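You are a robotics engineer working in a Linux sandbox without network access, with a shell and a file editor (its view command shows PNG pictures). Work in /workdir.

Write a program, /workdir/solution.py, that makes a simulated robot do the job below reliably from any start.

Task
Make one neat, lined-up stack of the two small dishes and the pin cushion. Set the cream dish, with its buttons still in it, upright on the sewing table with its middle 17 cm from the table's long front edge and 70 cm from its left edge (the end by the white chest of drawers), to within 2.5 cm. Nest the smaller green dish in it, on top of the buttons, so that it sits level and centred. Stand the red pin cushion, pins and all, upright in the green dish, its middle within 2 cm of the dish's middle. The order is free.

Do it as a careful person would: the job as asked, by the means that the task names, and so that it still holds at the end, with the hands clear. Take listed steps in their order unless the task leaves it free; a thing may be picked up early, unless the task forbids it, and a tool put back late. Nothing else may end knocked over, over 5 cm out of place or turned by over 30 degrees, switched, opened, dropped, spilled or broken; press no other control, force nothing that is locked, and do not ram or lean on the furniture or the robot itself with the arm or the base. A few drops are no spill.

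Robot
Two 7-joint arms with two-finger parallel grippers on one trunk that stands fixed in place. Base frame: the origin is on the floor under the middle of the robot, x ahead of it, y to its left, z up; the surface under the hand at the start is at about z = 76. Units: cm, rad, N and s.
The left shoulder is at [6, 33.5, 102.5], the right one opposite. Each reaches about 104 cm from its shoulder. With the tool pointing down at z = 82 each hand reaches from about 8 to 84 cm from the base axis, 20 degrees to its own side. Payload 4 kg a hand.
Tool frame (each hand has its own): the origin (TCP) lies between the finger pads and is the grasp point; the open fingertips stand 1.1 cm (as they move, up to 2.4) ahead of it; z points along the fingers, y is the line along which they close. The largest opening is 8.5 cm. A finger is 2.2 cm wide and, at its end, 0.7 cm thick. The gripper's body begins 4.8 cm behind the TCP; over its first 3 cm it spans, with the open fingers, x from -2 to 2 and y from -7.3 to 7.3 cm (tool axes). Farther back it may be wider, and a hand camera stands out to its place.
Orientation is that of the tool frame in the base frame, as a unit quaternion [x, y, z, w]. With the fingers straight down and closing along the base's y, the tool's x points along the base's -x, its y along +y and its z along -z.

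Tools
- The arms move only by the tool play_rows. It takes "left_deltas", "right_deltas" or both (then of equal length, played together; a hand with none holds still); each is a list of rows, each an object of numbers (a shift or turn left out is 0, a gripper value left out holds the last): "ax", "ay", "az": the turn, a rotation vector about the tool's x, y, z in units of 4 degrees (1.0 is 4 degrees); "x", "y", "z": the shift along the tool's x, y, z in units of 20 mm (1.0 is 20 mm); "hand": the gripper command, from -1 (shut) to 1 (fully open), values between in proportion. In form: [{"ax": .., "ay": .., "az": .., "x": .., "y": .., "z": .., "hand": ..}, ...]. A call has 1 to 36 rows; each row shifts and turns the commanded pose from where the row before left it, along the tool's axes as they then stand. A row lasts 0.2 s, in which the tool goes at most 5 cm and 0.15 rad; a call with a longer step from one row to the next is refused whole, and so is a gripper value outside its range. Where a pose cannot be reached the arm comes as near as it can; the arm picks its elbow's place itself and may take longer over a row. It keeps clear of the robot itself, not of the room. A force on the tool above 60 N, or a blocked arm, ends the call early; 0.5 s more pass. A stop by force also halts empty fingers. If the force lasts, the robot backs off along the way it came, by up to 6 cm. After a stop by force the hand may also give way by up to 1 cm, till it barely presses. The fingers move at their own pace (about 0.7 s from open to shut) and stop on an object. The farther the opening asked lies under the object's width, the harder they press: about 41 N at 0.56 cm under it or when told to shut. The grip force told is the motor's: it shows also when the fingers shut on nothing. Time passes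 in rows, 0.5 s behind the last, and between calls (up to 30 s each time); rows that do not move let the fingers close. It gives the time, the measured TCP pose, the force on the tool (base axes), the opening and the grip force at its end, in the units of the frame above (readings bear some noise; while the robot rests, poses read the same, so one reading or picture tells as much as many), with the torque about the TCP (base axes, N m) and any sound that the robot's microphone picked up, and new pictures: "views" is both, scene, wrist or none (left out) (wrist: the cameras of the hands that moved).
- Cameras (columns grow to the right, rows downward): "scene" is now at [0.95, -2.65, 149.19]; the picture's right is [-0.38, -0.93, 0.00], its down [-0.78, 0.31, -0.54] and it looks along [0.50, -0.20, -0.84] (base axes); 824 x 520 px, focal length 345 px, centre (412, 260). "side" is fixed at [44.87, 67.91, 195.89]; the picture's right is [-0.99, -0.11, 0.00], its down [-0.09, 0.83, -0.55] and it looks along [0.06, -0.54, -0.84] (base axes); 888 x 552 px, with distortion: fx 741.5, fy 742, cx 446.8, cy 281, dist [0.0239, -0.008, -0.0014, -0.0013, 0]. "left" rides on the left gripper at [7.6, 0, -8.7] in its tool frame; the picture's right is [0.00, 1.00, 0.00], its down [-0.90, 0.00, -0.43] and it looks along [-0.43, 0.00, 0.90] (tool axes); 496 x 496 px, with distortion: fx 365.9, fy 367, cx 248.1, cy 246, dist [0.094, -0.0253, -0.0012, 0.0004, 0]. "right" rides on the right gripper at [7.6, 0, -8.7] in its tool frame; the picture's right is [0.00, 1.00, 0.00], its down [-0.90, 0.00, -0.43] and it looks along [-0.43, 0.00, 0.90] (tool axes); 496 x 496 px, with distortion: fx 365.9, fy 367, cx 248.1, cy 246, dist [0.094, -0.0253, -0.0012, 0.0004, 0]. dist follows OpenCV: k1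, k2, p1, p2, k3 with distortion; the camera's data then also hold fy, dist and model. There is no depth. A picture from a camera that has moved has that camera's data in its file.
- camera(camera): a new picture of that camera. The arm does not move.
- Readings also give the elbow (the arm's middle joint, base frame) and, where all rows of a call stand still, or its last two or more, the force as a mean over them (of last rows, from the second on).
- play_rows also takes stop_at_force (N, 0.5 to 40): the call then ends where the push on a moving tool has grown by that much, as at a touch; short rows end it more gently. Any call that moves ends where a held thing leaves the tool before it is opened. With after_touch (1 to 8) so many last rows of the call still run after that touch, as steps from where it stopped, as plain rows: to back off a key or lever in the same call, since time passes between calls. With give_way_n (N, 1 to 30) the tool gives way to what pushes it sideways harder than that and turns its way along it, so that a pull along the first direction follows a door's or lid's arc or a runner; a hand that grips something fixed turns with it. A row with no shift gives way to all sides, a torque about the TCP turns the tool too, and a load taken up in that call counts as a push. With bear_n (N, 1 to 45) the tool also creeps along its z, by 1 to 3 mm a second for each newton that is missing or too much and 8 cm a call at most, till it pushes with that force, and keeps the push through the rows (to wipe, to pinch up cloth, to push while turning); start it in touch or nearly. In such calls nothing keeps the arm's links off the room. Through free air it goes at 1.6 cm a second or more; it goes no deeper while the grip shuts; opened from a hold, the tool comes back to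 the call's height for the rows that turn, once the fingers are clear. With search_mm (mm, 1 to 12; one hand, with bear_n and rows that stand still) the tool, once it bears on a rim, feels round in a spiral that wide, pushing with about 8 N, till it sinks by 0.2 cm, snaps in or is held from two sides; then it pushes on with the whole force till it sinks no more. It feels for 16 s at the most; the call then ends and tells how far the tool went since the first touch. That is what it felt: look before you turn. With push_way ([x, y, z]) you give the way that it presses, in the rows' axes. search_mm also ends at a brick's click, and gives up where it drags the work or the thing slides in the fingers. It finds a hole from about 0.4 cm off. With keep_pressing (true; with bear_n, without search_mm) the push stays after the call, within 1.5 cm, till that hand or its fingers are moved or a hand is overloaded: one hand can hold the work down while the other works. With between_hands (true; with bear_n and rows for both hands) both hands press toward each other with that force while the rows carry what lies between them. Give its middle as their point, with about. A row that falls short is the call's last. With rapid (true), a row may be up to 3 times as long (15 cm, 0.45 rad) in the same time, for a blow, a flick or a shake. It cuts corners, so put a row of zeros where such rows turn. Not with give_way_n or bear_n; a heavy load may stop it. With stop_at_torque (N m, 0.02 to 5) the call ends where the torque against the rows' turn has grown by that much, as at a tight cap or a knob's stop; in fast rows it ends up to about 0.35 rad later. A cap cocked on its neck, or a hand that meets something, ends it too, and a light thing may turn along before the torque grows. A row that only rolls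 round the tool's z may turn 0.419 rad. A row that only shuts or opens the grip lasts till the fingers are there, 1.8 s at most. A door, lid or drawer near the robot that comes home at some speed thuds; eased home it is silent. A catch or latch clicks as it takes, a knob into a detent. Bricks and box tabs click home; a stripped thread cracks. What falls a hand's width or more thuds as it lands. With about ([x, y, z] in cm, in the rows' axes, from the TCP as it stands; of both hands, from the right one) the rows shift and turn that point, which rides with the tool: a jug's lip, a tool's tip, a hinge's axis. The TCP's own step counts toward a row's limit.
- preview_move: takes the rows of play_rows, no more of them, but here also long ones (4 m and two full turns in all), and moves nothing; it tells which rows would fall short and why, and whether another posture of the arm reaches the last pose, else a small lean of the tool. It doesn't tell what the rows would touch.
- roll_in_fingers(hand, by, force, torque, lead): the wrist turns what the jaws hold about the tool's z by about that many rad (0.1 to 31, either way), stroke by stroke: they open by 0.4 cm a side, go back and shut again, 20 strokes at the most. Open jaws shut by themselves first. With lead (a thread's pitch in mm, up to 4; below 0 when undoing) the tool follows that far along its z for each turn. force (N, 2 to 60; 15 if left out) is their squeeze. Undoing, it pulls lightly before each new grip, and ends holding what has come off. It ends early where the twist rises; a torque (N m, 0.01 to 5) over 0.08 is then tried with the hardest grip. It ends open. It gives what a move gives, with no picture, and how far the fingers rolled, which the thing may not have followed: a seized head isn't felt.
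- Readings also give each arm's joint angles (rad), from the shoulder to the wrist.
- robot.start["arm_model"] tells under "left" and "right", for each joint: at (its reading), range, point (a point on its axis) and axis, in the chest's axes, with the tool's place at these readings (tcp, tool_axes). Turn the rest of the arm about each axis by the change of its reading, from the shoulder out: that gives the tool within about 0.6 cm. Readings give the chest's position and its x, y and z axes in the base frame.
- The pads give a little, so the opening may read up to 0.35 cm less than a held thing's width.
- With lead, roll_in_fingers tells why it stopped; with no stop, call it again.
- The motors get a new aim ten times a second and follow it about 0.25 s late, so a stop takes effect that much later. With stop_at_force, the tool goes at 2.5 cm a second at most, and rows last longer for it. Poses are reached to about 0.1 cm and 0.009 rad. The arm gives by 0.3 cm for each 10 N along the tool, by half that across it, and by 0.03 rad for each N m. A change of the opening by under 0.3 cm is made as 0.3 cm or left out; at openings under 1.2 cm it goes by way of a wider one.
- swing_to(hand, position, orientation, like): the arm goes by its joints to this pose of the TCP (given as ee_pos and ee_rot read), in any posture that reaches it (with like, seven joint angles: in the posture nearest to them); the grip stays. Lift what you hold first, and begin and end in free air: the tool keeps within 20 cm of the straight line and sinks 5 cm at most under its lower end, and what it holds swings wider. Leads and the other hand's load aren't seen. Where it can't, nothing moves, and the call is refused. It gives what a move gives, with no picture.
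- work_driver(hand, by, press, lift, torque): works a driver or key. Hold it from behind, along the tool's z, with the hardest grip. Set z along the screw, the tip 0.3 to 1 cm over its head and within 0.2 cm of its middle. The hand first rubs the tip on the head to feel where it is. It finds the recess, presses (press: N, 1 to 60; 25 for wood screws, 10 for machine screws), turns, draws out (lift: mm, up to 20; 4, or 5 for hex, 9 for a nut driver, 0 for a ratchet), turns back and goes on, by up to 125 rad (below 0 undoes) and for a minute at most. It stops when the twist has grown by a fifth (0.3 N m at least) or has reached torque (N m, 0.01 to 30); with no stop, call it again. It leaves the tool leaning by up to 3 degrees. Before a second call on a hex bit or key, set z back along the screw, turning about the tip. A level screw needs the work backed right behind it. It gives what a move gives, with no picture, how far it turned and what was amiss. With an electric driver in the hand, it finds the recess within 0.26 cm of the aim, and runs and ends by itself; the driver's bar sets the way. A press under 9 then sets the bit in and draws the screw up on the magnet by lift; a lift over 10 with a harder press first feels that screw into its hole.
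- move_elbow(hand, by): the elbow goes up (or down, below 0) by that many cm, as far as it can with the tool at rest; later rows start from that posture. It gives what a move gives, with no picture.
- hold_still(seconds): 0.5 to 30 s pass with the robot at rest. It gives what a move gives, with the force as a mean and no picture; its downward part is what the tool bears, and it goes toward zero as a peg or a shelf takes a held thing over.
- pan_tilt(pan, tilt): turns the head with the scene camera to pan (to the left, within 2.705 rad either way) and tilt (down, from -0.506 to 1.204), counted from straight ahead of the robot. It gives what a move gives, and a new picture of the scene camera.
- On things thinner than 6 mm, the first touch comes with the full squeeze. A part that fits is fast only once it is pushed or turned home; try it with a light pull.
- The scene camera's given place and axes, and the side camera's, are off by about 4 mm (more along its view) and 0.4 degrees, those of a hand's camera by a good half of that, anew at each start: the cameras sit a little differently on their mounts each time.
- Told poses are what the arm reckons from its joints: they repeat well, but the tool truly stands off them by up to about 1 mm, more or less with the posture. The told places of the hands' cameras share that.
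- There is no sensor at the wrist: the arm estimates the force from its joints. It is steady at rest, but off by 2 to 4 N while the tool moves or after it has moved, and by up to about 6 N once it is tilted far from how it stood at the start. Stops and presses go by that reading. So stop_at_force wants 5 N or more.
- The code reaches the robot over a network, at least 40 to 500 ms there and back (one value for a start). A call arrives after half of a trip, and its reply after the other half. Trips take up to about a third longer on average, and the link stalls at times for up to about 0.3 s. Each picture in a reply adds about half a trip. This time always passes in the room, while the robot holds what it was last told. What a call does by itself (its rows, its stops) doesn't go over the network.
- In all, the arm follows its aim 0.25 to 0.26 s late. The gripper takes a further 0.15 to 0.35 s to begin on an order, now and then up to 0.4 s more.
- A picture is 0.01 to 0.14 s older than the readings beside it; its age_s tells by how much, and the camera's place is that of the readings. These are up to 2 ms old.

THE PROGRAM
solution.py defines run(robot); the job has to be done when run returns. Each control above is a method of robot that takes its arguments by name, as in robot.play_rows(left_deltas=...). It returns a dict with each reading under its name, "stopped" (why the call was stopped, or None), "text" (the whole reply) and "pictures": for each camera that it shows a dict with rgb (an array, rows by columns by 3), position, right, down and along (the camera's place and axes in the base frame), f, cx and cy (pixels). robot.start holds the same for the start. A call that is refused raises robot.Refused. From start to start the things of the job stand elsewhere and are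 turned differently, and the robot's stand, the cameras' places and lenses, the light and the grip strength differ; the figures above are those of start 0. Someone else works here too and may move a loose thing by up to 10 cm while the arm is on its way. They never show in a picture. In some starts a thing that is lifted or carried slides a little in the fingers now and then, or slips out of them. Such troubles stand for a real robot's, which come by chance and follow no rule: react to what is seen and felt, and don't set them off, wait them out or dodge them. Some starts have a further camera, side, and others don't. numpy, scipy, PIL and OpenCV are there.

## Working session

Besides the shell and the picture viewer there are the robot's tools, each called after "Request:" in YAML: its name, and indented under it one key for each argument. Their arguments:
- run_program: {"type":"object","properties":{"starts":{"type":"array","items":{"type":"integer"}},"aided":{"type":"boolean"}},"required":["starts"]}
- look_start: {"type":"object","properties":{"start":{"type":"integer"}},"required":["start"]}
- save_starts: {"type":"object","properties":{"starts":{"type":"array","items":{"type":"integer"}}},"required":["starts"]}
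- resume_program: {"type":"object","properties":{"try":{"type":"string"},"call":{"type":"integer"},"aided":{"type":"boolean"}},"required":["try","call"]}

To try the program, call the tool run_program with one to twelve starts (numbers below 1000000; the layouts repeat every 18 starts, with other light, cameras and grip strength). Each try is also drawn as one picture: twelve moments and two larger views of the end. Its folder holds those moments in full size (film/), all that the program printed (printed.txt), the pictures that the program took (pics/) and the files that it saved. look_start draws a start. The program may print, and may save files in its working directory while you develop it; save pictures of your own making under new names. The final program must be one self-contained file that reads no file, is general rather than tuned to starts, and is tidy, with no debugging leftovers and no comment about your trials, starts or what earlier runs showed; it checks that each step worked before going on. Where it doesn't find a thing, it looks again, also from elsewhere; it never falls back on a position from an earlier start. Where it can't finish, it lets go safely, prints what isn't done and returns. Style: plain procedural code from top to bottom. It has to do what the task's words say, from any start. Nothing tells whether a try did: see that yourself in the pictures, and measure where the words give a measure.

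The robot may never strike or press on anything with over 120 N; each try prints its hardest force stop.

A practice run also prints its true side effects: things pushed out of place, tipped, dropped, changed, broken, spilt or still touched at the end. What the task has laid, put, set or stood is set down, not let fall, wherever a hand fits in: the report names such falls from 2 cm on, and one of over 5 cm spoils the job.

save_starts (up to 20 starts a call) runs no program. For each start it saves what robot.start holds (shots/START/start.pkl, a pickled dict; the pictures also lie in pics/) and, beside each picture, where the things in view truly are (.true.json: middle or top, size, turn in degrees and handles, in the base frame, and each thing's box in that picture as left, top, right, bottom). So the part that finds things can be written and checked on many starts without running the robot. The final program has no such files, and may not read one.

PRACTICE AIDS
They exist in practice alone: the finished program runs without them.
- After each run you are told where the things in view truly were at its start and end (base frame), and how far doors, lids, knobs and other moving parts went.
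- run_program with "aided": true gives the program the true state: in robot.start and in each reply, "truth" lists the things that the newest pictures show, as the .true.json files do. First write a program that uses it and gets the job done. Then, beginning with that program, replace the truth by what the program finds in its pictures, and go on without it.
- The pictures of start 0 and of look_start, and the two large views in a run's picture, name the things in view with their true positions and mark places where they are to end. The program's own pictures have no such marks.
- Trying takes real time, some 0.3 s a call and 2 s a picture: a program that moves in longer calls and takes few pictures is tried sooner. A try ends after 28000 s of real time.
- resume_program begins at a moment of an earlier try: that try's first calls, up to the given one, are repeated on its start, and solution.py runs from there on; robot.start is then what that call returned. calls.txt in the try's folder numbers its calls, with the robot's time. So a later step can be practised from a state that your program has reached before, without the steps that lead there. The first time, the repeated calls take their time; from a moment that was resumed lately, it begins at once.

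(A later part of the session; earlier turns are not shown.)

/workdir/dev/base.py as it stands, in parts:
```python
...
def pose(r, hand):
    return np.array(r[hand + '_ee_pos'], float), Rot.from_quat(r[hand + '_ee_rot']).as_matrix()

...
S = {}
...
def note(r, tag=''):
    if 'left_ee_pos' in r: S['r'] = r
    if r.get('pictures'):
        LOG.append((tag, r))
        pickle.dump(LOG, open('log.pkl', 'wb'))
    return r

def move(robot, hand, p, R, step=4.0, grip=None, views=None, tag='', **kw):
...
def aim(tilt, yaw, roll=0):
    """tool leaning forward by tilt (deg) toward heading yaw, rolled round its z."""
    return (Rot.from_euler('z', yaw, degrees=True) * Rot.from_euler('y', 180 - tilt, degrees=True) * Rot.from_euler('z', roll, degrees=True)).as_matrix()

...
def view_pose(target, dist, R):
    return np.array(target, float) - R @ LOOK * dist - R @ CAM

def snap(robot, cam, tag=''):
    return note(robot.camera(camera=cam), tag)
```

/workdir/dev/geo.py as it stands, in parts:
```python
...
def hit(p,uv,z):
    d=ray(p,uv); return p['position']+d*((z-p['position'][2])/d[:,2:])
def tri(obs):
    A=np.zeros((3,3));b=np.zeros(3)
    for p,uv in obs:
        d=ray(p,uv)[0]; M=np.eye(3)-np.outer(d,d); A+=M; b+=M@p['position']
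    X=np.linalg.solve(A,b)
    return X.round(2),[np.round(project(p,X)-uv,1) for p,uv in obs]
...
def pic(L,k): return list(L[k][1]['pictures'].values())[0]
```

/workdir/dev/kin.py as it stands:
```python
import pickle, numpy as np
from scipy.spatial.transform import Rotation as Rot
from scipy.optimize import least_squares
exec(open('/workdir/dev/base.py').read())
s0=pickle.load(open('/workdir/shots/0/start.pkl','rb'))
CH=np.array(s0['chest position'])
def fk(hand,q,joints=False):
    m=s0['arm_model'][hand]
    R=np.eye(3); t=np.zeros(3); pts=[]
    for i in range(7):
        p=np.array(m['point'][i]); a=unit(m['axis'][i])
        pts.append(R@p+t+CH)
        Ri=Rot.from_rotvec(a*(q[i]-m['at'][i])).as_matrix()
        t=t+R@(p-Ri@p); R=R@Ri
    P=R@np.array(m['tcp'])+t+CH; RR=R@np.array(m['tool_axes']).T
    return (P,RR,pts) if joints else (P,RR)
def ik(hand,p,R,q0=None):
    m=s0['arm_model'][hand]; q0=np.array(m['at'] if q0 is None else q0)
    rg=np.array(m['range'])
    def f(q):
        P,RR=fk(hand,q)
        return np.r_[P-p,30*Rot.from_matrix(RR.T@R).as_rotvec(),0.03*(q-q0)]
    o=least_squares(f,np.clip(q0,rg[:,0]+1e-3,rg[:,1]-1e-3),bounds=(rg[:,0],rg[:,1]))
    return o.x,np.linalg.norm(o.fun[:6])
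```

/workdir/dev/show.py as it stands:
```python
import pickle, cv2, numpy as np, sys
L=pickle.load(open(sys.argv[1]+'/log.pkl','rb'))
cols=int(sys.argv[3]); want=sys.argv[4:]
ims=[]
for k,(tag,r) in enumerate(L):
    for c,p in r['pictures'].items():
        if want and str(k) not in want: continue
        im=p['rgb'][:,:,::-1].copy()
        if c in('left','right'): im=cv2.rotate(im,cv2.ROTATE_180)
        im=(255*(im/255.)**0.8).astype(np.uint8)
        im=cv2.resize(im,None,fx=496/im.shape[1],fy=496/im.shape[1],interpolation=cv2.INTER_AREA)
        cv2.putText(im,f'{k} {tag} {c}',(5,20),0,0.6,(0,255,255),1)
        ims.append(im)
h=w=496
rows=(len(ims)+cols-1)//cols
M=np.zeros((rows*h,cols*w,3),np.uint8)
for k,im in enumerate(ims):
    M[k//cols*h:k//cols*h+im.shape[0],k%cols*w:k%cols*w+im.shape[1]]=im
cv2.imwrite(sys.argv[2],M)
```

View /workdir/v/a.png

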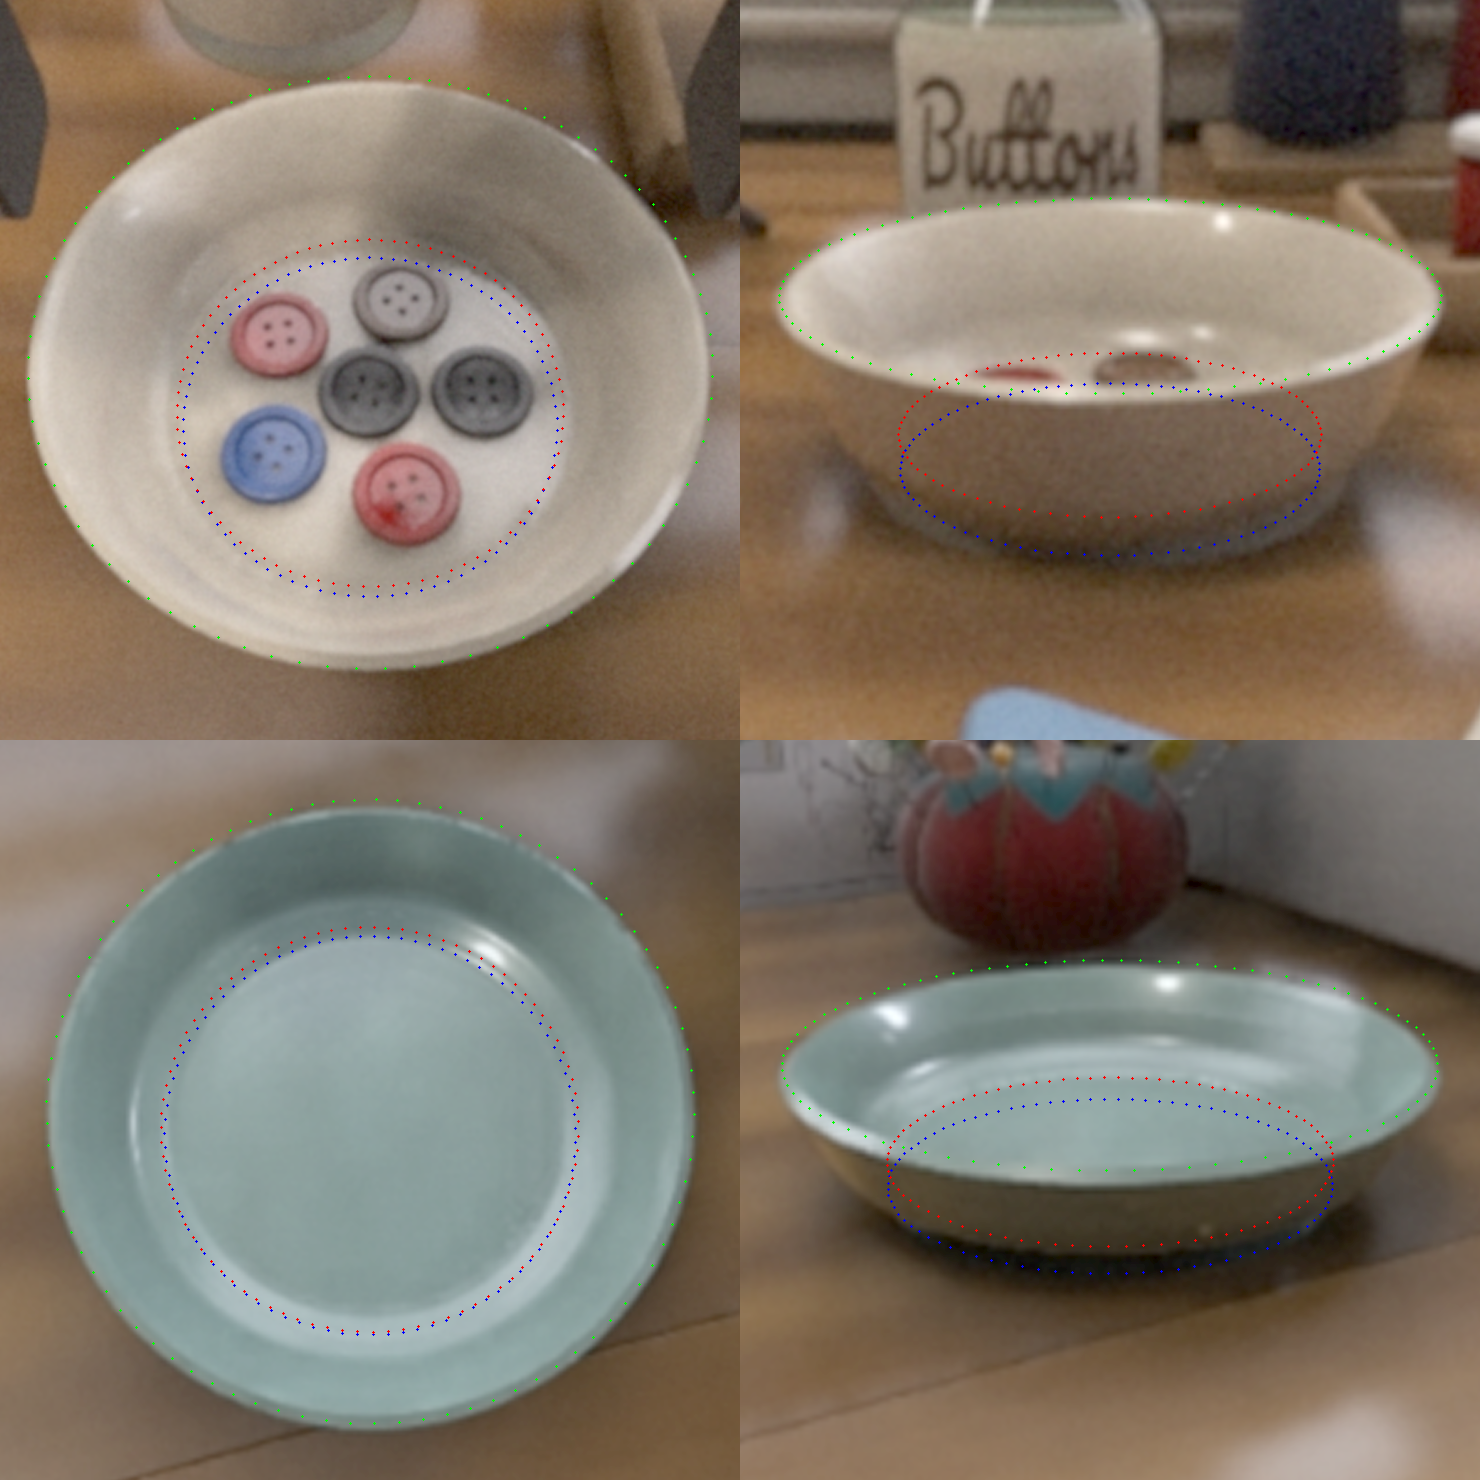

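View /workdir/v/b.png

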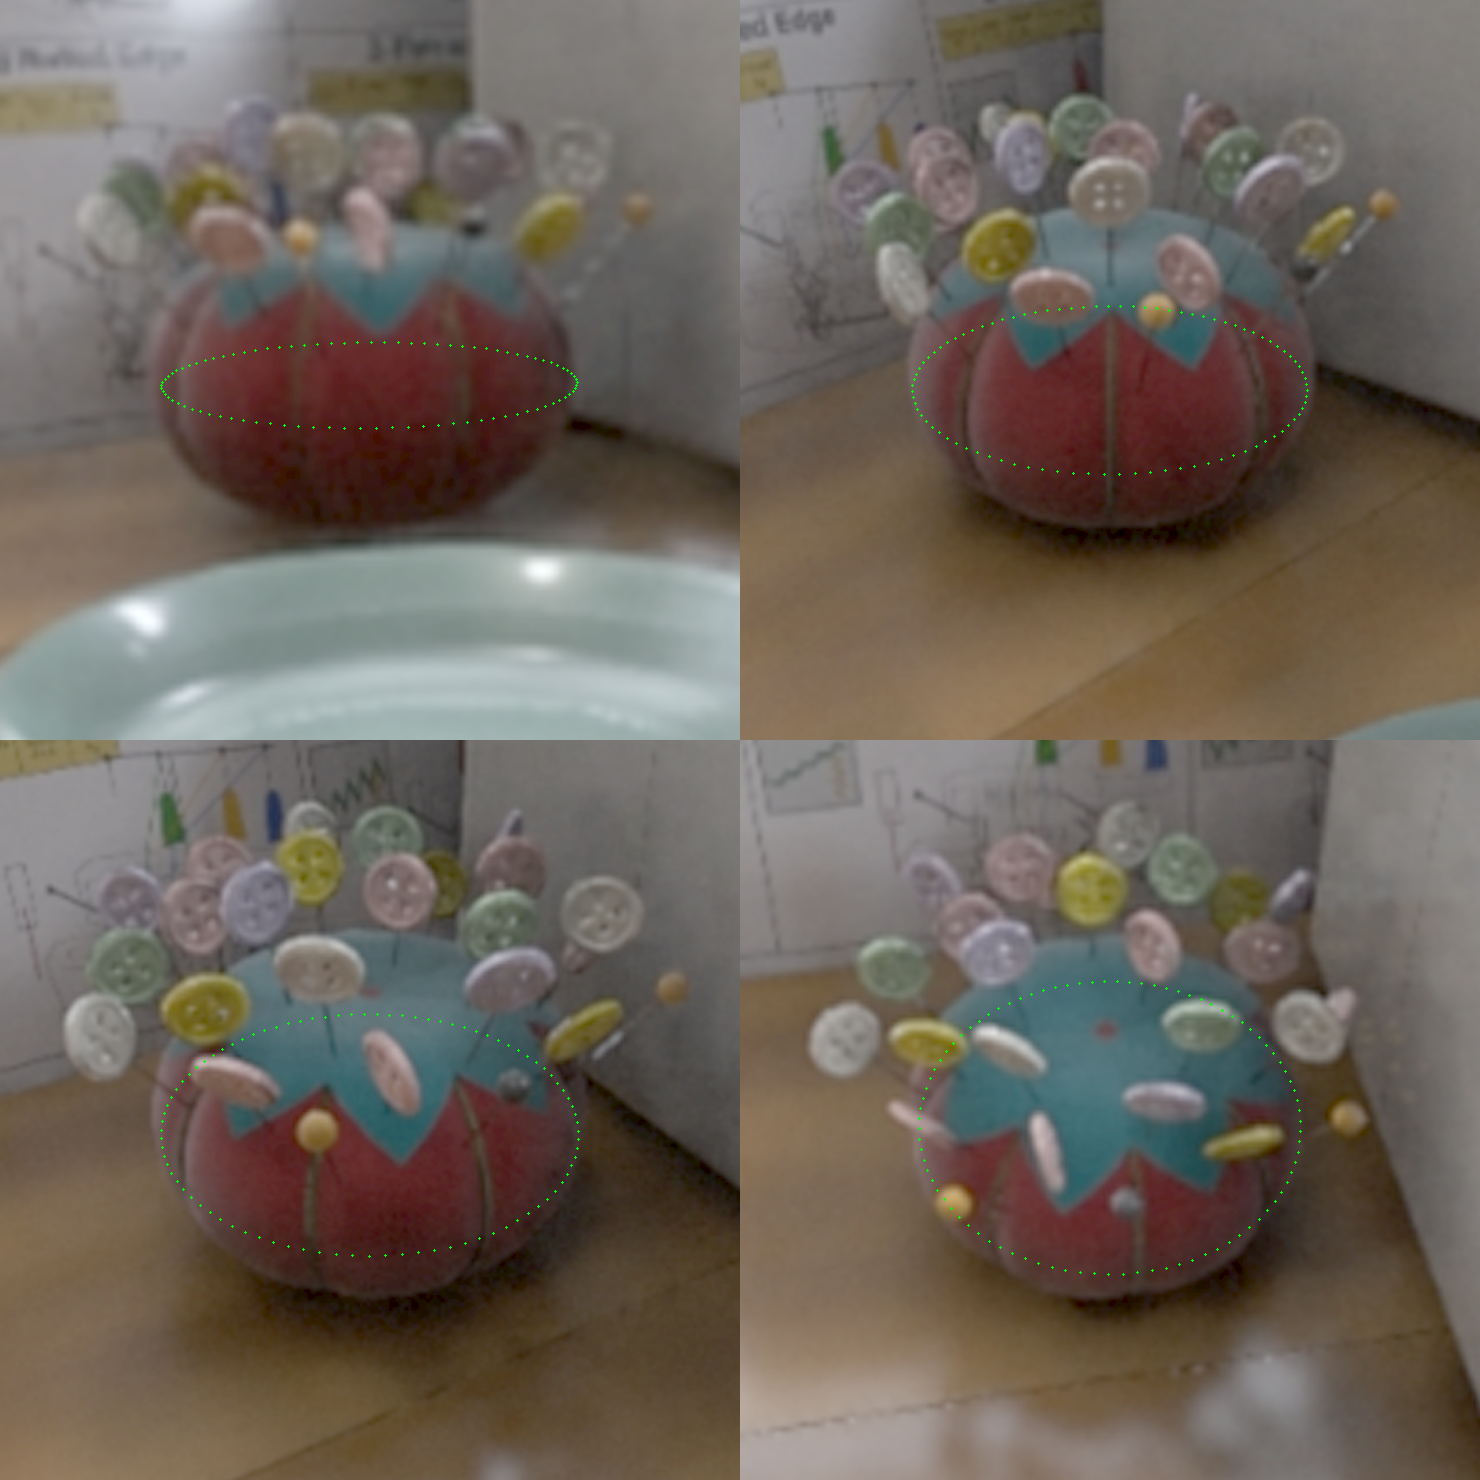

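```bash
cd /workdir; python3 -c "
exec(open('dev/geo.py').read())
L=pickle.load(open('runs/003_start0/log.pkl','rb'))
def uv(x,y): return (495-x%496,495-y%496)
p=lambda k:pic(L,k)
print('bed back top', tri([(p(12),uv(742,110)),(p(13),uv(1270,72)),(p(14),uv(308,607)),(p(15),uv(725,592)),(p(11),uv(252,140))]))
print('bed front bottom', tri([(p(11),uv(428,279)),(p(16),uv(1393,886)),(p(8),uv(407,1320)),(p(9),uv(975,1292))]))
print('bed front top', tri([(p(11),uv(440,140)),(p(16),uv(1412,800))]))
print('chart left bottom', tri([(p(12),uv(562,290)),(p(13),uv(1055,268)),(p(14),uv(133,720)),(p(15),uv(584,807)),(p(11),uv(127,237))]))
print('chart left top', tri([(p(16),uv(1100,571)),(pic(L,17),(203,137))]))
print('bed base line', hit(p(13),[uv(1300,240),uv(1487,385)],76.5).round(1), hit(p(14),[uv(297,720),uv(405,990)],76.5).round(1), hit(p(12),[uv(800,252),uv(990,316)],76.5).round(1))
print('chart base', hit(p(14),[uv(133,720),uv(190,716)],76).round(1),hit(p(12),[uv(562,290),uv(690,255)],76).round(1))
print('tray', hit(p(16),[uv(995,890),uv(1087,853)],76).round(1), hit(p(1),[uv(325,192),uv(490,190)],76).round(1))
print('head', tri([(p(16),uv(1290,660)),(p(11),uv(288,72))]))
print('jar', hit(p(1),[uv(216,148)],76).round(1))
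print('corner', hit(p(6),[uv(1207,675)],76).round(2),hit(p(5),[uv(551,741)],76).round(2))
"
```

```text
bed back top (array([ 86.73, -28.85,  86.73]), [array([-0.2, -0.7]), array([-0.4, -1.5]), array([ 0.3, -0.5]), array([0.8, 0.9]), array([-0.1,  0.9])])
bed front bottom (array([ 61.62, -29.16,  76.78]), [array([-3.7,  0.2]), array([1.9, 0.2]), array([-1.1,  1.4]), array([ 2.1, -1.1])])
bed front top (array([ 62.5 , -29.67,  86.4 ]), [array([-5.4,  0.6]), array([4.1, 0.7])])
chart left bottom (array([ 88.23, -13.52,  76.12]), [array([-1.8, -1.2]), array([ 2.8, -2.1]), array([0.2, 1.9]), array([ 1.7, -1.2]), array([-2.2,  0.6])])
chart left top (array([ 95.64, -14.55, 103.4 ]), [array([-6.9,  7.3]), array([-0.9,  6.8])])
bed base line [[ 82.6 -29.3  76.5]
 [ 69.2 -29.   76.5]] [[ 85.  -28.7  76.5]
 [ 64.  -29.2  76.5]] [[ 80.2 -28.9  76.5]
 [ 67.4 -29.7  76.5]]
chart base [[ 88.1 -13.5  76. ]
 [ 87.8 -18.9  76. ]] [[ 88.7 -13.6  76. ]
 [ 86.9 -23.   76. ]]
tray [[81.3  3.9 76. ]
 [81.7 -4.4 76. ]] [[81.9 12.8 76. ]
 [82.   0.3 76. ]]
head (array([ 82.27, -30.96,  93.55]), [array([ 1.7, -0.1]), array([-1.9,  0.3])])
jar [[86.3 21.6 76. ]]
corner [[21.06 69.89 76.  ]] [[21.3  69.74 76.  ]]
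```

```bash
cd /workdir
cat > dev/e2.py <<'E'
UP = np.array([0, 0, 1.0])
def head(yaw): return np.array([np.cos(np.radians(yaw)), np.sin(np.radians(yaw)), 0])
def cmd(gap): return float(np.clip(gap / 8.5 * 2 - 1, -1, 1))
def truth(robot, cam, tag, names=('button dish', 'pin dish', 'pin cushion')):
    r = snap(robot, cam, tag)
    T = {}
    for t in r['truth']:
        if t['name'] in names:
            T[t['name']] = np.array(t['centre']); print('   T', tag, t['name'], t['centre'], t['yaw'], t['tilt'], t['foot_top_z'])
    print('   ', [(t['centre'], t['tilt']) for t in r['truth'] if t['name'] == 'button'])
    return T
def grip(robot, hand, gap):
    r = note(robot.play_rows(**{hand + '_deltas': [dict(hand=cmd(gap))]}))
    print('grip', gap, r[hand + '_finger_gap'], r[hand + '_gripper_force'], r[hand + '_contact_force'], r['stopped'])
def pinch(c, yaw, lean, r_mid, z_rim, depth, roll):
    R = aim(lean, yaw, roll)
    return np.array([c[0], c[1], z_rim]) - head(yaw) * r_mid + R[:, 2] * (depth - 2.4), R
def swing(robot, hand, p, R, like):
    r = note(robot.swing_to(hand=hand, position=[float(v) for v in p], orientation=[float(v) for v in Rot.from_matrix(R).as_quat()], like=like))
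    print('swing', r[hand + '_ee_pos'], r[hand + '_joint angles'], r['clock'])

def run(robot):
    note(robot.start, 'start')
    T = {t['name']: t for t in robot.start['truth']}
    C = np.array(T['button dish']['centre']); G = np.array(T['pin dish']['centre']); P = np.array(T['pin cushion']['centre'])
    goal = np.array(T['sewing table']['top']) + [4.5, 40, 0]
    p, R = pinch(C, -10, 23, 5.85, 79.65, 2.0, -90)
    print(R.round(2))
    swing(robot, 'left', p - R[:, 2] * 22, R, [0.2, 0.6, 0, 1.4, 0, 0.8, 1.5])
    move(robot, 'left', p - R[:, 2] * 10, R); truth(robot, 'left', 'pre cream')
    move(robot, 'left', p - R[:, 2] * 3, R, grip=cmd(2.0))
    move(robot, 'left', p, R, stop_at_force=8); truth(robot, 'left', 'at cream')
    grip(robot, 'left', 0); truth(robot, 'left', 'gripped')
    move(robot, 'left', p + UP * 2, R, step=0.5); truth(robot, 'left', 'lifted')
    print(robot.hold_still(seconds=1)['text'])
    q, R = pinch(goal, -35, 23, 5.85, 79.65, 2.0, -90)
    move(robot, 'left', q + UP * 2, R, step=2); truth(robot, 'left', 'carried')
    move(robot, 'left', q, R, step=0.3, stop_at_force=6); truth(robot, 'left', 'down')
    grip(robot, 'left', 1.8)
    move(robot, 'left', q - R[:, 2] * 10, R, step=1.5); T = truth(robot, 'left', 'released')
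    C = T['button dish']
    R = aim(25, -90)
    move(robot, 'left', view_pose(C, 30, R), R, grip=1); truth(robot, 'left', 'watch')
    p, R = pinch(G, 10, 33, 4.85, 78.15, 1.3, -90)
    swing(robot, 'right', p - R[:, 2] * 22, R, [-0.2, 0.6, 0, 1.4, 0, 0.8, 1.5])
    move(robot, 'right', p - R[:, 2] * 10, R); truth(robot, 'right', 'pre green')
    move(robot, 'right', p - R[:, 2] * 3, R, grip=cmd(1.5))
    move(robot, 'right', p, R, stop_at_force=8); truth(robot, 'right', 'at green')
    grip(robot, 'right', 0); truth(robot, 'right', 'gripped')
    move(robot, 'right', p + UP * 2, R, step=0.5); truth(robot, 'right', 'lifted')
    print(robot.hold_still(seconds=1)['right_contact_force'])
    q, R = pinch(C, 80, 33, 4.85, 78.15, 1.3, -90)
    move(robot, 'right', q + UP * 2 - head(80) * 15, R, step=2)
    move(robot, 'right', q + UP * 4.7 - head(80) * 12, R, step=2)
    move(robot, 'right', q + UP * 4.7, R, step=2); truth(robot, 'right', 'carried')
    q = q + head(80) * 0.3
    move(robot, 'right', q + UP * 1.8, R, step=0.3, stop_at_force=6); truth(robot, 'right', 'down'); truth(robot, 'left', 'down')
    grip(robot, 'right', 1.0);  truth(robot, 'left', 'open')
    move(robot, 'right', q + UP * 1.8 - R[:, 2] * 2.5, R, step=0.3)
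    move(robot, 'right', q + UP * 1.8 - R[:, 2] * 12, R, step=2, grip=1); truth(robot, 'right', 'released'); T = truth(robot, 'left', 'released')
    G = T['pin dish']
    R = aim(65, -40)
    p = np.array([P[0], P[1], 78.6]) - R[:, 2] * 0.8
    move(robot, 'right', pose(S['r'], 'right')[0] + UP * 10, pose(S['r'], 'right')[1])
    swing(robot, 'right', p - head(-40) * 14 + UP * 12, R, [0.6, 1.0, 0.1, 1.2, 1.0, 0.9, 1.3])
    move(robot, 'right', p - head(-40) * 12 + UP * 1, R); truth(robot, 'right', 'pre cush')
    move(robot, 'right', p - head(-40) * 6, R)
    move(robot, 'right', p, R, stop_at_force=6); truth(robot, 'right', 'at cush'); snap(robot, 'side', 'at cush')
    grip(robot, 'right', 6.3); truth(robot, 'right', 'gripped')
    move(robot, 'right', p + UP * 1.5, R, step=0.5); truth(robot, 'right', 'lifted')
    move(robot, 'right', p + UP * 1.5 - head(-40) * 14, R, step=1.5)
    for at, yaw in [(goal + [22, -8, 0], -20), (goal + [16, -10, 0], 30), (goal + [6, -13, 0], 75)]:
        R = aim(65, yaw)
        move(robot, 'right', np.array([at[0], at[1], 80.4]) - R[:, 2] * 0.8, R, step=2)
    q = np.array([G[0], G[1], 78.6]) - R[:, 2] * 0.8
    move(robot, 'right', q + UP * 4.7 - head(75) * 11, R, step=2)
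    move(robot, 'right', q + UP * 4.7, R, step=2); truth(robot, 'right', 'carried')
    move(robot, 'right', q + UP * 1.5, R, step=0.3, stop_at_force=6); truth(robot, 'right', 'down'); truth(robot, 'left', 'down')
    grip(robot, 'right', 7.6); truth(robot, 'left', 'open')
    p = pose(S['r'], 'right')[0]
    move(robot, 'right', p - R[:, 2] * 7, R, step=0.5)
    move(robot, 'right', p - R[:, 2] * 14, R, step=2, grip=1); truth(robot, 'right', 'released'); truth(robot, 'left', 'released')
E
cat dev/base.py dev/e2.py > solution.py; python3 -c "
exec(open('solution.py').read())
print(aim(23,0,-90).round(2))"
```

```text
[[-0.   -0.92  0.39]
 [-1.    0.    0.  ]
 [-0.   -0.39 -0.92]]
```

Request:
run_program:
  starts: [0]
  aided: true

```text
start 0: the program ran to its end; ended at 103 s after 72 calls; force stops 0; side effects: tweezers was pushed out of place; swatch blue was pushed out of place; picture: runs/004_start0/film.png
truly, at the start (base frame, cm): button dish middle [76.0, 19.0, 77.8], turned -90.0 degrees; sewing table top [33.5, -40.0, 76.0], turned -90.0 degrees; pin dish middle [67.9, -17.4, 77.1], turned 172.0 degrees; pin cushion middle [81.4, -23.5, 78.3], turned -90.0 degrees; jersey swatch middle [54.0, 14.4, 76.0], its own corners [[47.5, 18.5, 76.0], [47.9, 10.0, 76.0], [60.4, 10.3, 76.0], [60.0, 18.8, 76.0]], 100% lying open; fabric offcut middle [54.5, 22.2, 76.1], its own corners [[49.7, 23.2, 76.1], [50.1, 20.8, 76.1], [59.3, 21.3, 76.1], [58.8, 23.8, 76.1]], 100% lying open; fabric offcut middle [54.4, 26.1, 76.1], its own corners [[50.0, 28.3, 76.1], [49.8, 25.8, 76.1], [58.8, 24.0, 76.1], [59.0, 26.5, 76.1]], 100% lying open; tailors chalk middle [65.3, 13.5, 76.3], turned -90.0 degrees; tailors chalk middle [65.3, 19.6,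 76.3], turned -60.0 degrees; woven swatch middle [54.5, 3.4, 76.1], its own corners [[48.6, 8.3, 76.1], [47.9, -0.1, 76.1], [60.3, -1.5, 76.1], [61.0, 6.9, 76.1]], 100% lying open; tweezers middle [63.8, -2.0, 76.4], turned -90.0 degrees; needle air button middle [69.6, -34.0, 98.3], slid to -0.0 (shut 0.0, open 0.3); tweezer leg middle [63.2, -1.2, 76.4], turned to -0.0 degrees (shut 0.0, open 5.0); lint brush middle [67.1, 1.8, 76.5], turned -85.0 degrees; button middle [73.8, 18.3, 76.9], turned 110.0 degrees; button middle [74.6, 20.9, 76.9], turned 60.0 degrees
truly, at the end (base frame, cm): button dish middle [36.5, -1.1, 77.8], turned -130.0 degrees; pin dish middle [36.8, -1.0, 78.2], turned -131.0 degrees; pin cushion middle [82.1, -24.3, 78.3], turned -79.0 degrees; woven swatch middle [54.5, 3.4, 76.1], its own corners [[48.6, 8.3, 76.1], [47.9, -0.1, 76.1], [60.3, -1.5, 76.1], [61.0, 6.9, 76.1]], 100% lying open; jersey swatch middle [54.0, 14.4, 76.0], its own corners [[47.5, 18.5, 76.0], [47.9, 10.0, 76.0], [60.4, 10.3, 76.0], [60.0, 18.8, 76.0]], 100% lying open; fabric offcut middle [54.5, 22.2, 76.1], its own corners [[49.7, 23.2, 76.1], [50.1, 20.8, 76.1], [59.3, 21.3, 76.1], [58.8, 23.8, 76.1]], 100% lying open; fabric offcut middle [54.4, 26.1, 76.1], its own corners [[50.0, 28.3, 76.1], [49.8, 25.8, 76.1], [58.8, 24.0, 76.1], [59.0, 26.5, 76.1]], 100% lying open; woven swatch middle [47.9, -26.9, 76.1], its own corners [[51.5, -33.7, 76.1], [55.3, -26.2, 76.1], [44.4, -20.2, 76.1], [40.6, -27.7, 76.1]], 100% lying open; tailors chalk middle [65.3, 13.5, 76.3], turned -90.0 degrees; tailors chalk middle [65.3, 19.6, 76.3], turned -60.0 degrees; tweezers middle [71.8, -9.1, 76.6], turned -85.0 degrees; lint brush middle [71.8, 2.0, 76.5], turned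 -80.0 degrees; tweezer leg middle [71.7, -8.4, 76.0], turned to -0.0 degrees (shut 0.0, open 5.0); needle pack middle [74.4, 6.0, 76.3], turned -81.0 degrees; needle pack middle [75.4, 0.8, 76.3], turned -76.0 degrees; needle pack middle [76.3, -5.5, 76.3], turned -102.0 degrees
truly, parts that move: needle air button slides from 0 (shut) to 3 (open) mm: -0 at the start, -0 to -0 on the way, -0 at the end; tweezer leg turns from 0 (shut) to 5 (open) degrees: -0 at the start, -0 to -0 on the way, -0 at the end; foot pressure dial turns from -60 (shut) to 60 (open) degrees: -0 at the start, -0 to -0 on the way, -0 at the end
2] -128.0 0 [77.0, 79.3]
   T carried pin cushion [82.1, -24.3, 78.3] -79.0 0 [76.0, 80.5]
    [([36.4, -1.1, 76.9], 0), ([38.7, -0.4, 76.9], 0), ([36.5, 1.3, 76.9], 0), ([34.9, -2.9, 76.9], 0), ([34.2, -0.3, 76.9], 0)]
 right to [37.51 -0.9  80.44] err [0.08 0.07 0.51] rot 0.31 F [-0.7, 5.3, 3.1] gap 6.34 0.1 stopped in row 11 (right hand): the force on the tool changed by as much as was asked; the commanded pose now lies on the row's line, as far along as the tool got q [0.798, 1.265, 0.798, 2.485, 1.009, -2.004, 3.067] t 98.6
   T down button dish [36.3, -1.1, 77.8] -129.0 0 [76.0, 79.7]
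   T down pin dish [36.6, -1.0, 78.2] -126.0 1 [77.0, 79.4]
   T down pin cushion [82.1, -24.3, 78.3] -79.0 0 [76.0, 80.5]
    [([36.4, -1.1, 76.9], 0), ([38.7, -0.4, 76.9], 0), ([36.5, 1.3, 76.9], 0), ([34.9, -2.9, 76.9], 0), ([34.2, -0.3, 76.9], 0)]
   T down button dish [36.3, -1.1, 77.8] -129.0 0 [76.0, 79.7]
   T down pin dish [36.6, -1.0, 78.2] -126.0 1 [77.0, 79.4]
   T down pin cushion [82.1, -24.3, 78.3] -79.0 0 [76.0, 80.5]
    [([36.4, -1.1, 76.9], 0), ([38.7, -0.4, 76.9], 0), ([36.5, 1.3, 76.9], 0), ([34.9, -2.9, 76.9], 0), ([34.2, -0.3, 76.9], 0)]
grip 7.6 7.59 0.0 [-1.0, 5.2, 0.6] None
   T open button dish [36.5, -1.1, 77.8] -130.0 0 [76.0, 79.7]
   T open pin dish [36.8, -1.0, 78.2] -131.0 0 [77.0, 79.3]
   T open pin cushion [82.1, -24.3, 78.3] -79.0 0 [76.0, 80.5]
    [([36.6, -1.1, 76.9], 0), ([38.9, -0.5, 76.9], 0), ([36.7, 1.2, 76.9], 0), ([35.1, -2.9, 76.9], 0), ([34.4, -0.2, 76.9], 0)]
 right to [35.85 -7.   83.83] err [ 1.45  4.97 -2.22] rot 0.89 F [-0.4, 7.1, -0.8] gap 7.66 0.0 None q [0.798, 1.271, 0.874, 2.508, 1.072, -2.044, 3.06] t 101.6
 right to [ 34.21 -13.13  86.79] err [ 3.11 10.77 -4.96] rot 0.92 F [-0.4, 6.8, -0.3] gap 8.51 0.1 None q [0.785, 1.267, 0.881, 2.508, 1.094, -2.047, 3.061] t 102.9
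   T released button dish [36.5, -1.1, 77.8] -130.0 0 [76.0, 79.7]
   T released pin dish [36.8, -1.0, 78.2] -131.0 0 [77.0, 79.3]
   T released pin cushion [82.1, -24.3, 78.3] -79.0 0 [76.0, 80.5]
    [([36.6, -1.1, 76.9], 0), ([35.1, -2.9, 76.9], 0), ([38.9, -0.5, 76.9], 0), ([34.4, -0.2, 76.9], 0), ([36.7, 1.2, 76.9], 0)]
   T released button dish [36.5, -1.1, 77.8] -130.0 0 [76.0, 79.7]
   T released pin dish [36.8, -1.0, 78.2] -131.0 0 [77.0, 79.3]
   T released pin cushion [82.1, -24.3, 78.3] -79.0 0 [76.0, 80.5]
    [([36.6, -1.1, 76.9], 0), ([35.1, -2.9, 76.9], 0), ([38.9, -0.5, 76.9], 0), ([34.4, -0.2, 76.9], 0), ([36.7, 1.2, 76.9], 0)]
```

```bash
cd /workdir; grep -v "^    \[" runs/004_start0/printed.txt | grep -v "^\(left_\|right_\|chest\|head\|clock\)" | awk '/^   T/{k=$3 $4 ($2=="pre"||$2=="at"?$5:""); v=$0; sub(/^[^\[]*/,"",v); if(last[v]++)next} {print}' | cut -c1-200 | head -90; python3 dev/show.py runs/004_start0 v/a.png 4 1 2 3 5 9 10 11 14 15 16 18 19 20 21 22 23
```

```text
[[-0.17 -0.91  0.38]
 [-0.98  0.16 -0.07]
 [-0.   -0.39 -0.92]]
swing [61.62, 21.53, 100.3] [0.164, 0.391, -0.065, 1.595, 0.061, 0.757, 1.492] 3.8
 left to [66.24 20.72 89.22] err [ 0.01 -0.05 -0.13] rot 0.09 F [-0.8, -1.2, 3.1] gap 8.51 0.1 None q [0.171, 0.623, -0.054, 1.6, 0.093, 0.522, 1.466] t 5.2
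   T pre cream button dish [76.0, 19.0, 77.8] -90.0 0 [76.0, 79.7]
   T pre cream pin dish [67.9, -17.4, 77.1] 172.0 0 [76.0, 78.2]
   T pre cream pin cushion [81.4, -23.5, 78.3] -90.0 0 [76.0, 80.5]
 left to [68.93 20.25 82.78] err [-0.04  0.06  0.06] rot 0.15 F [0.7, -2.8, 0.0] gap 1.95 0.0 None q [0.188, 0.764, -0.023, 1.56, 0.065, 0.414, 1.492] t 6.8
 left to [70.08 20.04 80.02] err [0.1  0.02 0.06] rot 0.1 F [0.5, -1.3, 1.4] gap 1.95 0.1 None q [0.188, 0.833, -0.023, 1.524, 0.07, 0.382, 1.485] t 8.6
grip 0 0.59 40.3 [1.3, -1.1, 1.8] None
 left to [70.08 20.04 82.02] err [ 0.03 -0.07 -0.03] rot 0.4 F [-0.4, -1.2, 0.0] gap 0.59 40.6 None q [0.187, 0.803, -0.028, 1.506, 0.072, 0.44, 1.485] t 11.5
   T lifted button dish [75.9, 18.9, 79.6] -90.0 1 [77.6, 81.6]
 left to [33.08  3.45 82.02] err [-0.04 -0.04 -0.01] rot 0.27 F [1.9, -1.9, 0.0] gap 0.59 40.7 None q [1.138, 0.459, 0.279, 2.377, 0.056, -0.068, 1.216] t 18.1
   T carried button dish [37.8, 0.0, 79.6] -115.0 1 [77.7, 81.6]
 left to [33.08  3.45 80.02] err [ 0.04 -0.04  0.16] rot 0.5 F [-0.5, -2.8, 2.8] gap 0.59 40.0 None q [1.105, 0.518, 0.25, 2.391, 0.061, -0.148, 1.206] t 20.2
   T down button dish [37.9, 0.0, 77.9] -115.0 1 [76.0, 79.8]
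grip 1.8 1.82 0.1 [-0.1, -2.0, 1.7] None
 left to [29.88  5.69 89.22] err [-0.01 -0.05  0.09] rot 0.14 F [0.3, -0.1, 1.0] gap 1.82 0.0 None q [1.487, 0.185, 0.604, 2.395, 0.049, 0.211, 1.227] t 23.5
   T released button dish [37.9, 0.0, 77.8] -115.0 0 [76.0, 79.7]
 left to [37.9  12.56 92.24] err [ 0.07  0.01 -0.06] rot 0.28 F [0.5, -2.0, 0.1] gap 8.48 0.1 None q [-0.546, 1.384, -2.021, 2.094, 1.206, 1.414, 3.061] t 28.6
swing [50.76, -20.45, 97.45] [-1.773, -0.721, -1.433, 2.121, -1.3, 0.916, -0.454] 38.1
 right to [ 57.17 -19.29  87.46] err [0.02 0.   0.07] rot 0.36 F [0.9, 2.3, 1.7] gap 8.51 0.0 None q [-2.054, -0.923, -1.766, 2.07, -1.665, 0.887, -0.262] t 39.3
 right to [ 60.92 -18.63  81.59] err [-0.09 -0.02 -0.01] rot 0.21 F [-0.3, 2.6, 0.1] gap 1.49 0.1 None q [-2.149, -1.08, -1.878, 1.99, -1.833, 0.894, -0.218] t 40.9
 right to [ 62.53 -18.35  79.07] err [ 0.08  0.05 -0.  ] rot 0.21 F [0.0, 2.2, 0.3] gap 1.49 0.2 None q [-2.182, -1.147, -1.916, 1.937, -1.888, 0.892, -0.222] t 42.7
grip 0 0.56 39.1 [0.4, 2.1, 0.6] None
   T gripped pin dish [67.8, -17.4, 77.2] 172.0 1 [76.0, 78.4]
 right to [ 62.53 -18.35  81.07] err [-0.04  0.09 -0.03] rot 0.09 F [1.1, 2.8, -3.8] gap 0.56 38.5 None q [-2.169, -1.107, -1.888, 1.939, -1.84, 0.894, -0.244] t 45.5
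   T lifted pin dish [67.8, -17.4, 79.1] 172.0 1 [77.9, 80.3]
[1.1, 2.7, -3.9]
 right to [ 34.35 -20.14  81.07] err [-0.02 -0.01 -0.05] rot 0.27 F [0.6, 2.5, -1.0] gap 0.56 39.3 None q [-2.517, -0.984, -1.833, 2.452, -1.382, 1.545, 1.52] t 50.8
 right to [ 34.87 -17.18  83.77] err [ 0.04 -0.04 -0.01] rot 0.33 F [-1.9, 1.2, -1.2] gap 0.56 39.6 None q [-2.351, -0.906, -1.761, 2.423, -1.367, 1.527, 1.332] t 52.0
 right to [36.95 -5.37 83.77] err [0.07 0.01 0.06] rot 0.4 F [-0.8, 1.2, -1.0] gap 0.56 39.3 None q [-1.972, -0.932, -1.805, 2.297, -1.595, 1.438, 0.902] t 54.0
   T carried pin dish [38.0, -0.1, 81.9] -119.0 1 [80.7, 83.1]
 right to [37.01 -5.07 80.87] err [-0.04 -0.13  0.99] rot 0.45 F [-0.1, 3.3, -0.1] gap 0.56 39.6 stopped in row 9 (right hand): the force on the tool changed by as much as was asked; the commanded pos
   T down button dish [37.9, -0.2, 77.8] -115.0 0 [76.0, 79.7]
   T down pin dish [37.9, 0.1, 79.9] -118.0 1 [78.7, 81.2]
grip 1.0 0.96 0.1 [0.0, 3.8, 3.1] None
   T open button dish [37.8, -0.2, 77.8] -115.0 0 [76.0, 79.7]
   T open pin dish [37.7, 0.0, 78.9] -115.0 10 [76.9, 80.9]
 right to [36.77 -6.41 82.97] err [-0.03 -0.05 -0.14] rot 0.16 F [-1.1, 4.5, -0.3] gap 0.99 0.1 None q [-2.014, -0.956, -1.819, 2.32, -1.602, 1.457, 0.969] t 60.0
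 right to [ 35.87 -11.51  90.94] err [-0.07 -0.06  0.04] rot 0.31 F [-0.8, 2.4, -0.8] gap 8.51 0.0 None q [-2.004, -0.738, -1.593, 2.297, -1.29, 1.48, 0.904] t 61.6
   T released button dish [37.7, -0.5, 77.8] -115.0 0 [76.0, 79.7]
   T released pin dish [37.7, -0.2, 78.2] -114.0 0 [77.0, 79.3]
 right to [ 35.8  -11.57 100.98] err [ 0.03 -0.04 -0.01] rot 0.16 F [-0.8, 2.3, -0.4] gap 8.51 0.1 None q [-1.772, -0.592, -1.328, 2.108, -1.094, 1.569, 0.604] t 63.1
swing [70.18, -14.04, 90.91] [0.89, 0.979, 0.326, 1.412, 1.141, 0.97, 0.927] 70.7
 right to [ 71.65 -15.32  79.94] err [0.05 0.07 0.68] rot 1.29 F [1.2, 3.7, 10.1] gap 8.51 0.1 None q [0.864, 1.169, 0.354, 1.377, 1.175, 0.859, 0.771] t 71.9
 right to [ 76.25 -19.18  78.94] err [0.01 0.82 1.05] rot 3.76 F [-2.8, 6.7, 18.4] gap 8.51 0.1 None q [0.75, 1.182, 0.351, 1.307, 1.192, 0.773, 0.838] t 73.0
 right to [ 80.84 -23.03  78.94] err [-3.29  3.58  1.16] rot 4.44 F [-0.7, 2.1, 2.5] gap 8.51 0.2 stopped in row 1 (right hand): the force on the tool changed by as much as was asked; the commanded po
grip 6.3 6.34 0.0 [-0.8, 2.4, 3.0] None
 right to [ 80.84 -23.03  80.44] err [-0.07  0.29  0.31] rot 0.51 F [-1.5, 6.8, 5.1] gap 6.34 0.0 None q [0.667, 1.23, 0.379, 1.206, 1.211, 0.766, 0.897] t 78.9
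   T lifted pin cushion [82.6, -24.6, 78.5] -81.0 9 [75.5, 81.4]
 right to [ 70.12 -14.03  80.44] err [ 0.43 -0.63 -0.18] rot 0.55 F [6.8, -1.7, 8.0] gap 6.34 0.1 None q [0.888, 1.182, 0.351, 1.379, 1.164, 0.894, 0.757] t 81.6
 right to [59.32 -7.75 80.74] err [ 0.03  0.08 -0.43] rot 0.91 F [8.5, 1.5, 10.1] gap 6.34 0.0 None q [1.206, 1.084, 0.436, 1.845, 1.576, 0.723, 0.265] t 83.6
 right to [ 53.37 -10.36  80.74] err [-0.56  0.39 -0.52] rot 1.55 F [0.3, 10.0, 5.4] gap 6.34 0.1 None q [1.26, 1.707, 1.276, 2.506, 0.15, -1.742, 1.749] t 89.3
 right to [ 43.81 -13.7   80.74] err [ 2.68  0.84 -0.51] rot 11.93 F [0.3, 7.0, 2.3] gap 6.34 0.1 None q [0.487, 1.302, 0.892, 2.386, 1.112, -2.035, 3.04] t 92.2
 right to [ 34.67 -11.53  83.64] err [11.65 -1.32 -3.17] rot 11.23 F [0.4, 5.3, -0.5] gap 6.34 0.0 None q [0.476, 1.306, 0.89, 2.384, 1.126, -2.053, 3.063] t 93.0
 right to [37.51 -0.9  83.64] err [-0.02  0.06 -0.04] rot 0.3 F [0.1, 4.3, -0.2] gap 6.34 0.0 None q [0.78, 1.152, 0.796, 2.519, 1.063, -1.923, 3.065] t 95.4
   T carried button dish [36.3, -1.1, 77.8] -129.0 0 [76.0, 79.7]
   T carried pin dish [36.5, -0.8, 78.2] -128.0 0 [77.0, 79.3]
   T carried pin cushion [82.1, -24.3, 78.3] -79.0 0 [76.0, 80.5]
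 right to [37.51 -0.9  80.44] err [0.08 0.07 0.51] rot 0.31 F [-0.7, 5.3, 3.1] gap 6.34 0.1 stopped in row 11 (right hand): the force on the tool changed by as much as was asked; the commanded pose no
   T down pin dish [36.6, -1.0, 78.2] -126.0 1 [77.0, 79.4]
grip 7.6 7.59 0.0 [-1.0, 5.2, 0.6] None
   T open button dish [36.5, -1.1, 77.8] -130.0 0 [76.0, 79.7]
   T open pin dish [36.8, -1.0, 78.2] -131.0 0 [77.0, 79.3]
 right to [35.85 -7.   83.83] err [ 1.45  4.97 -2.22] rot 0.89 F [-0.4, 7.1, -0.8] gap 7.66 0.0 None q [0.798, 1.271, 0.874, 2.508, 1.072, -2.044, 3.06] t 101.6
 right to [ 34.21 -13.13  86.79] err [ 3.11 10.77 -4.96] rot 0.92 F [-0.4, 6.8, -0.3] gap 8.51 0.1 None q [0.785, 1.267, 0.881, 2.508, 1.094, -2.047, 3.061] t 102.9
```

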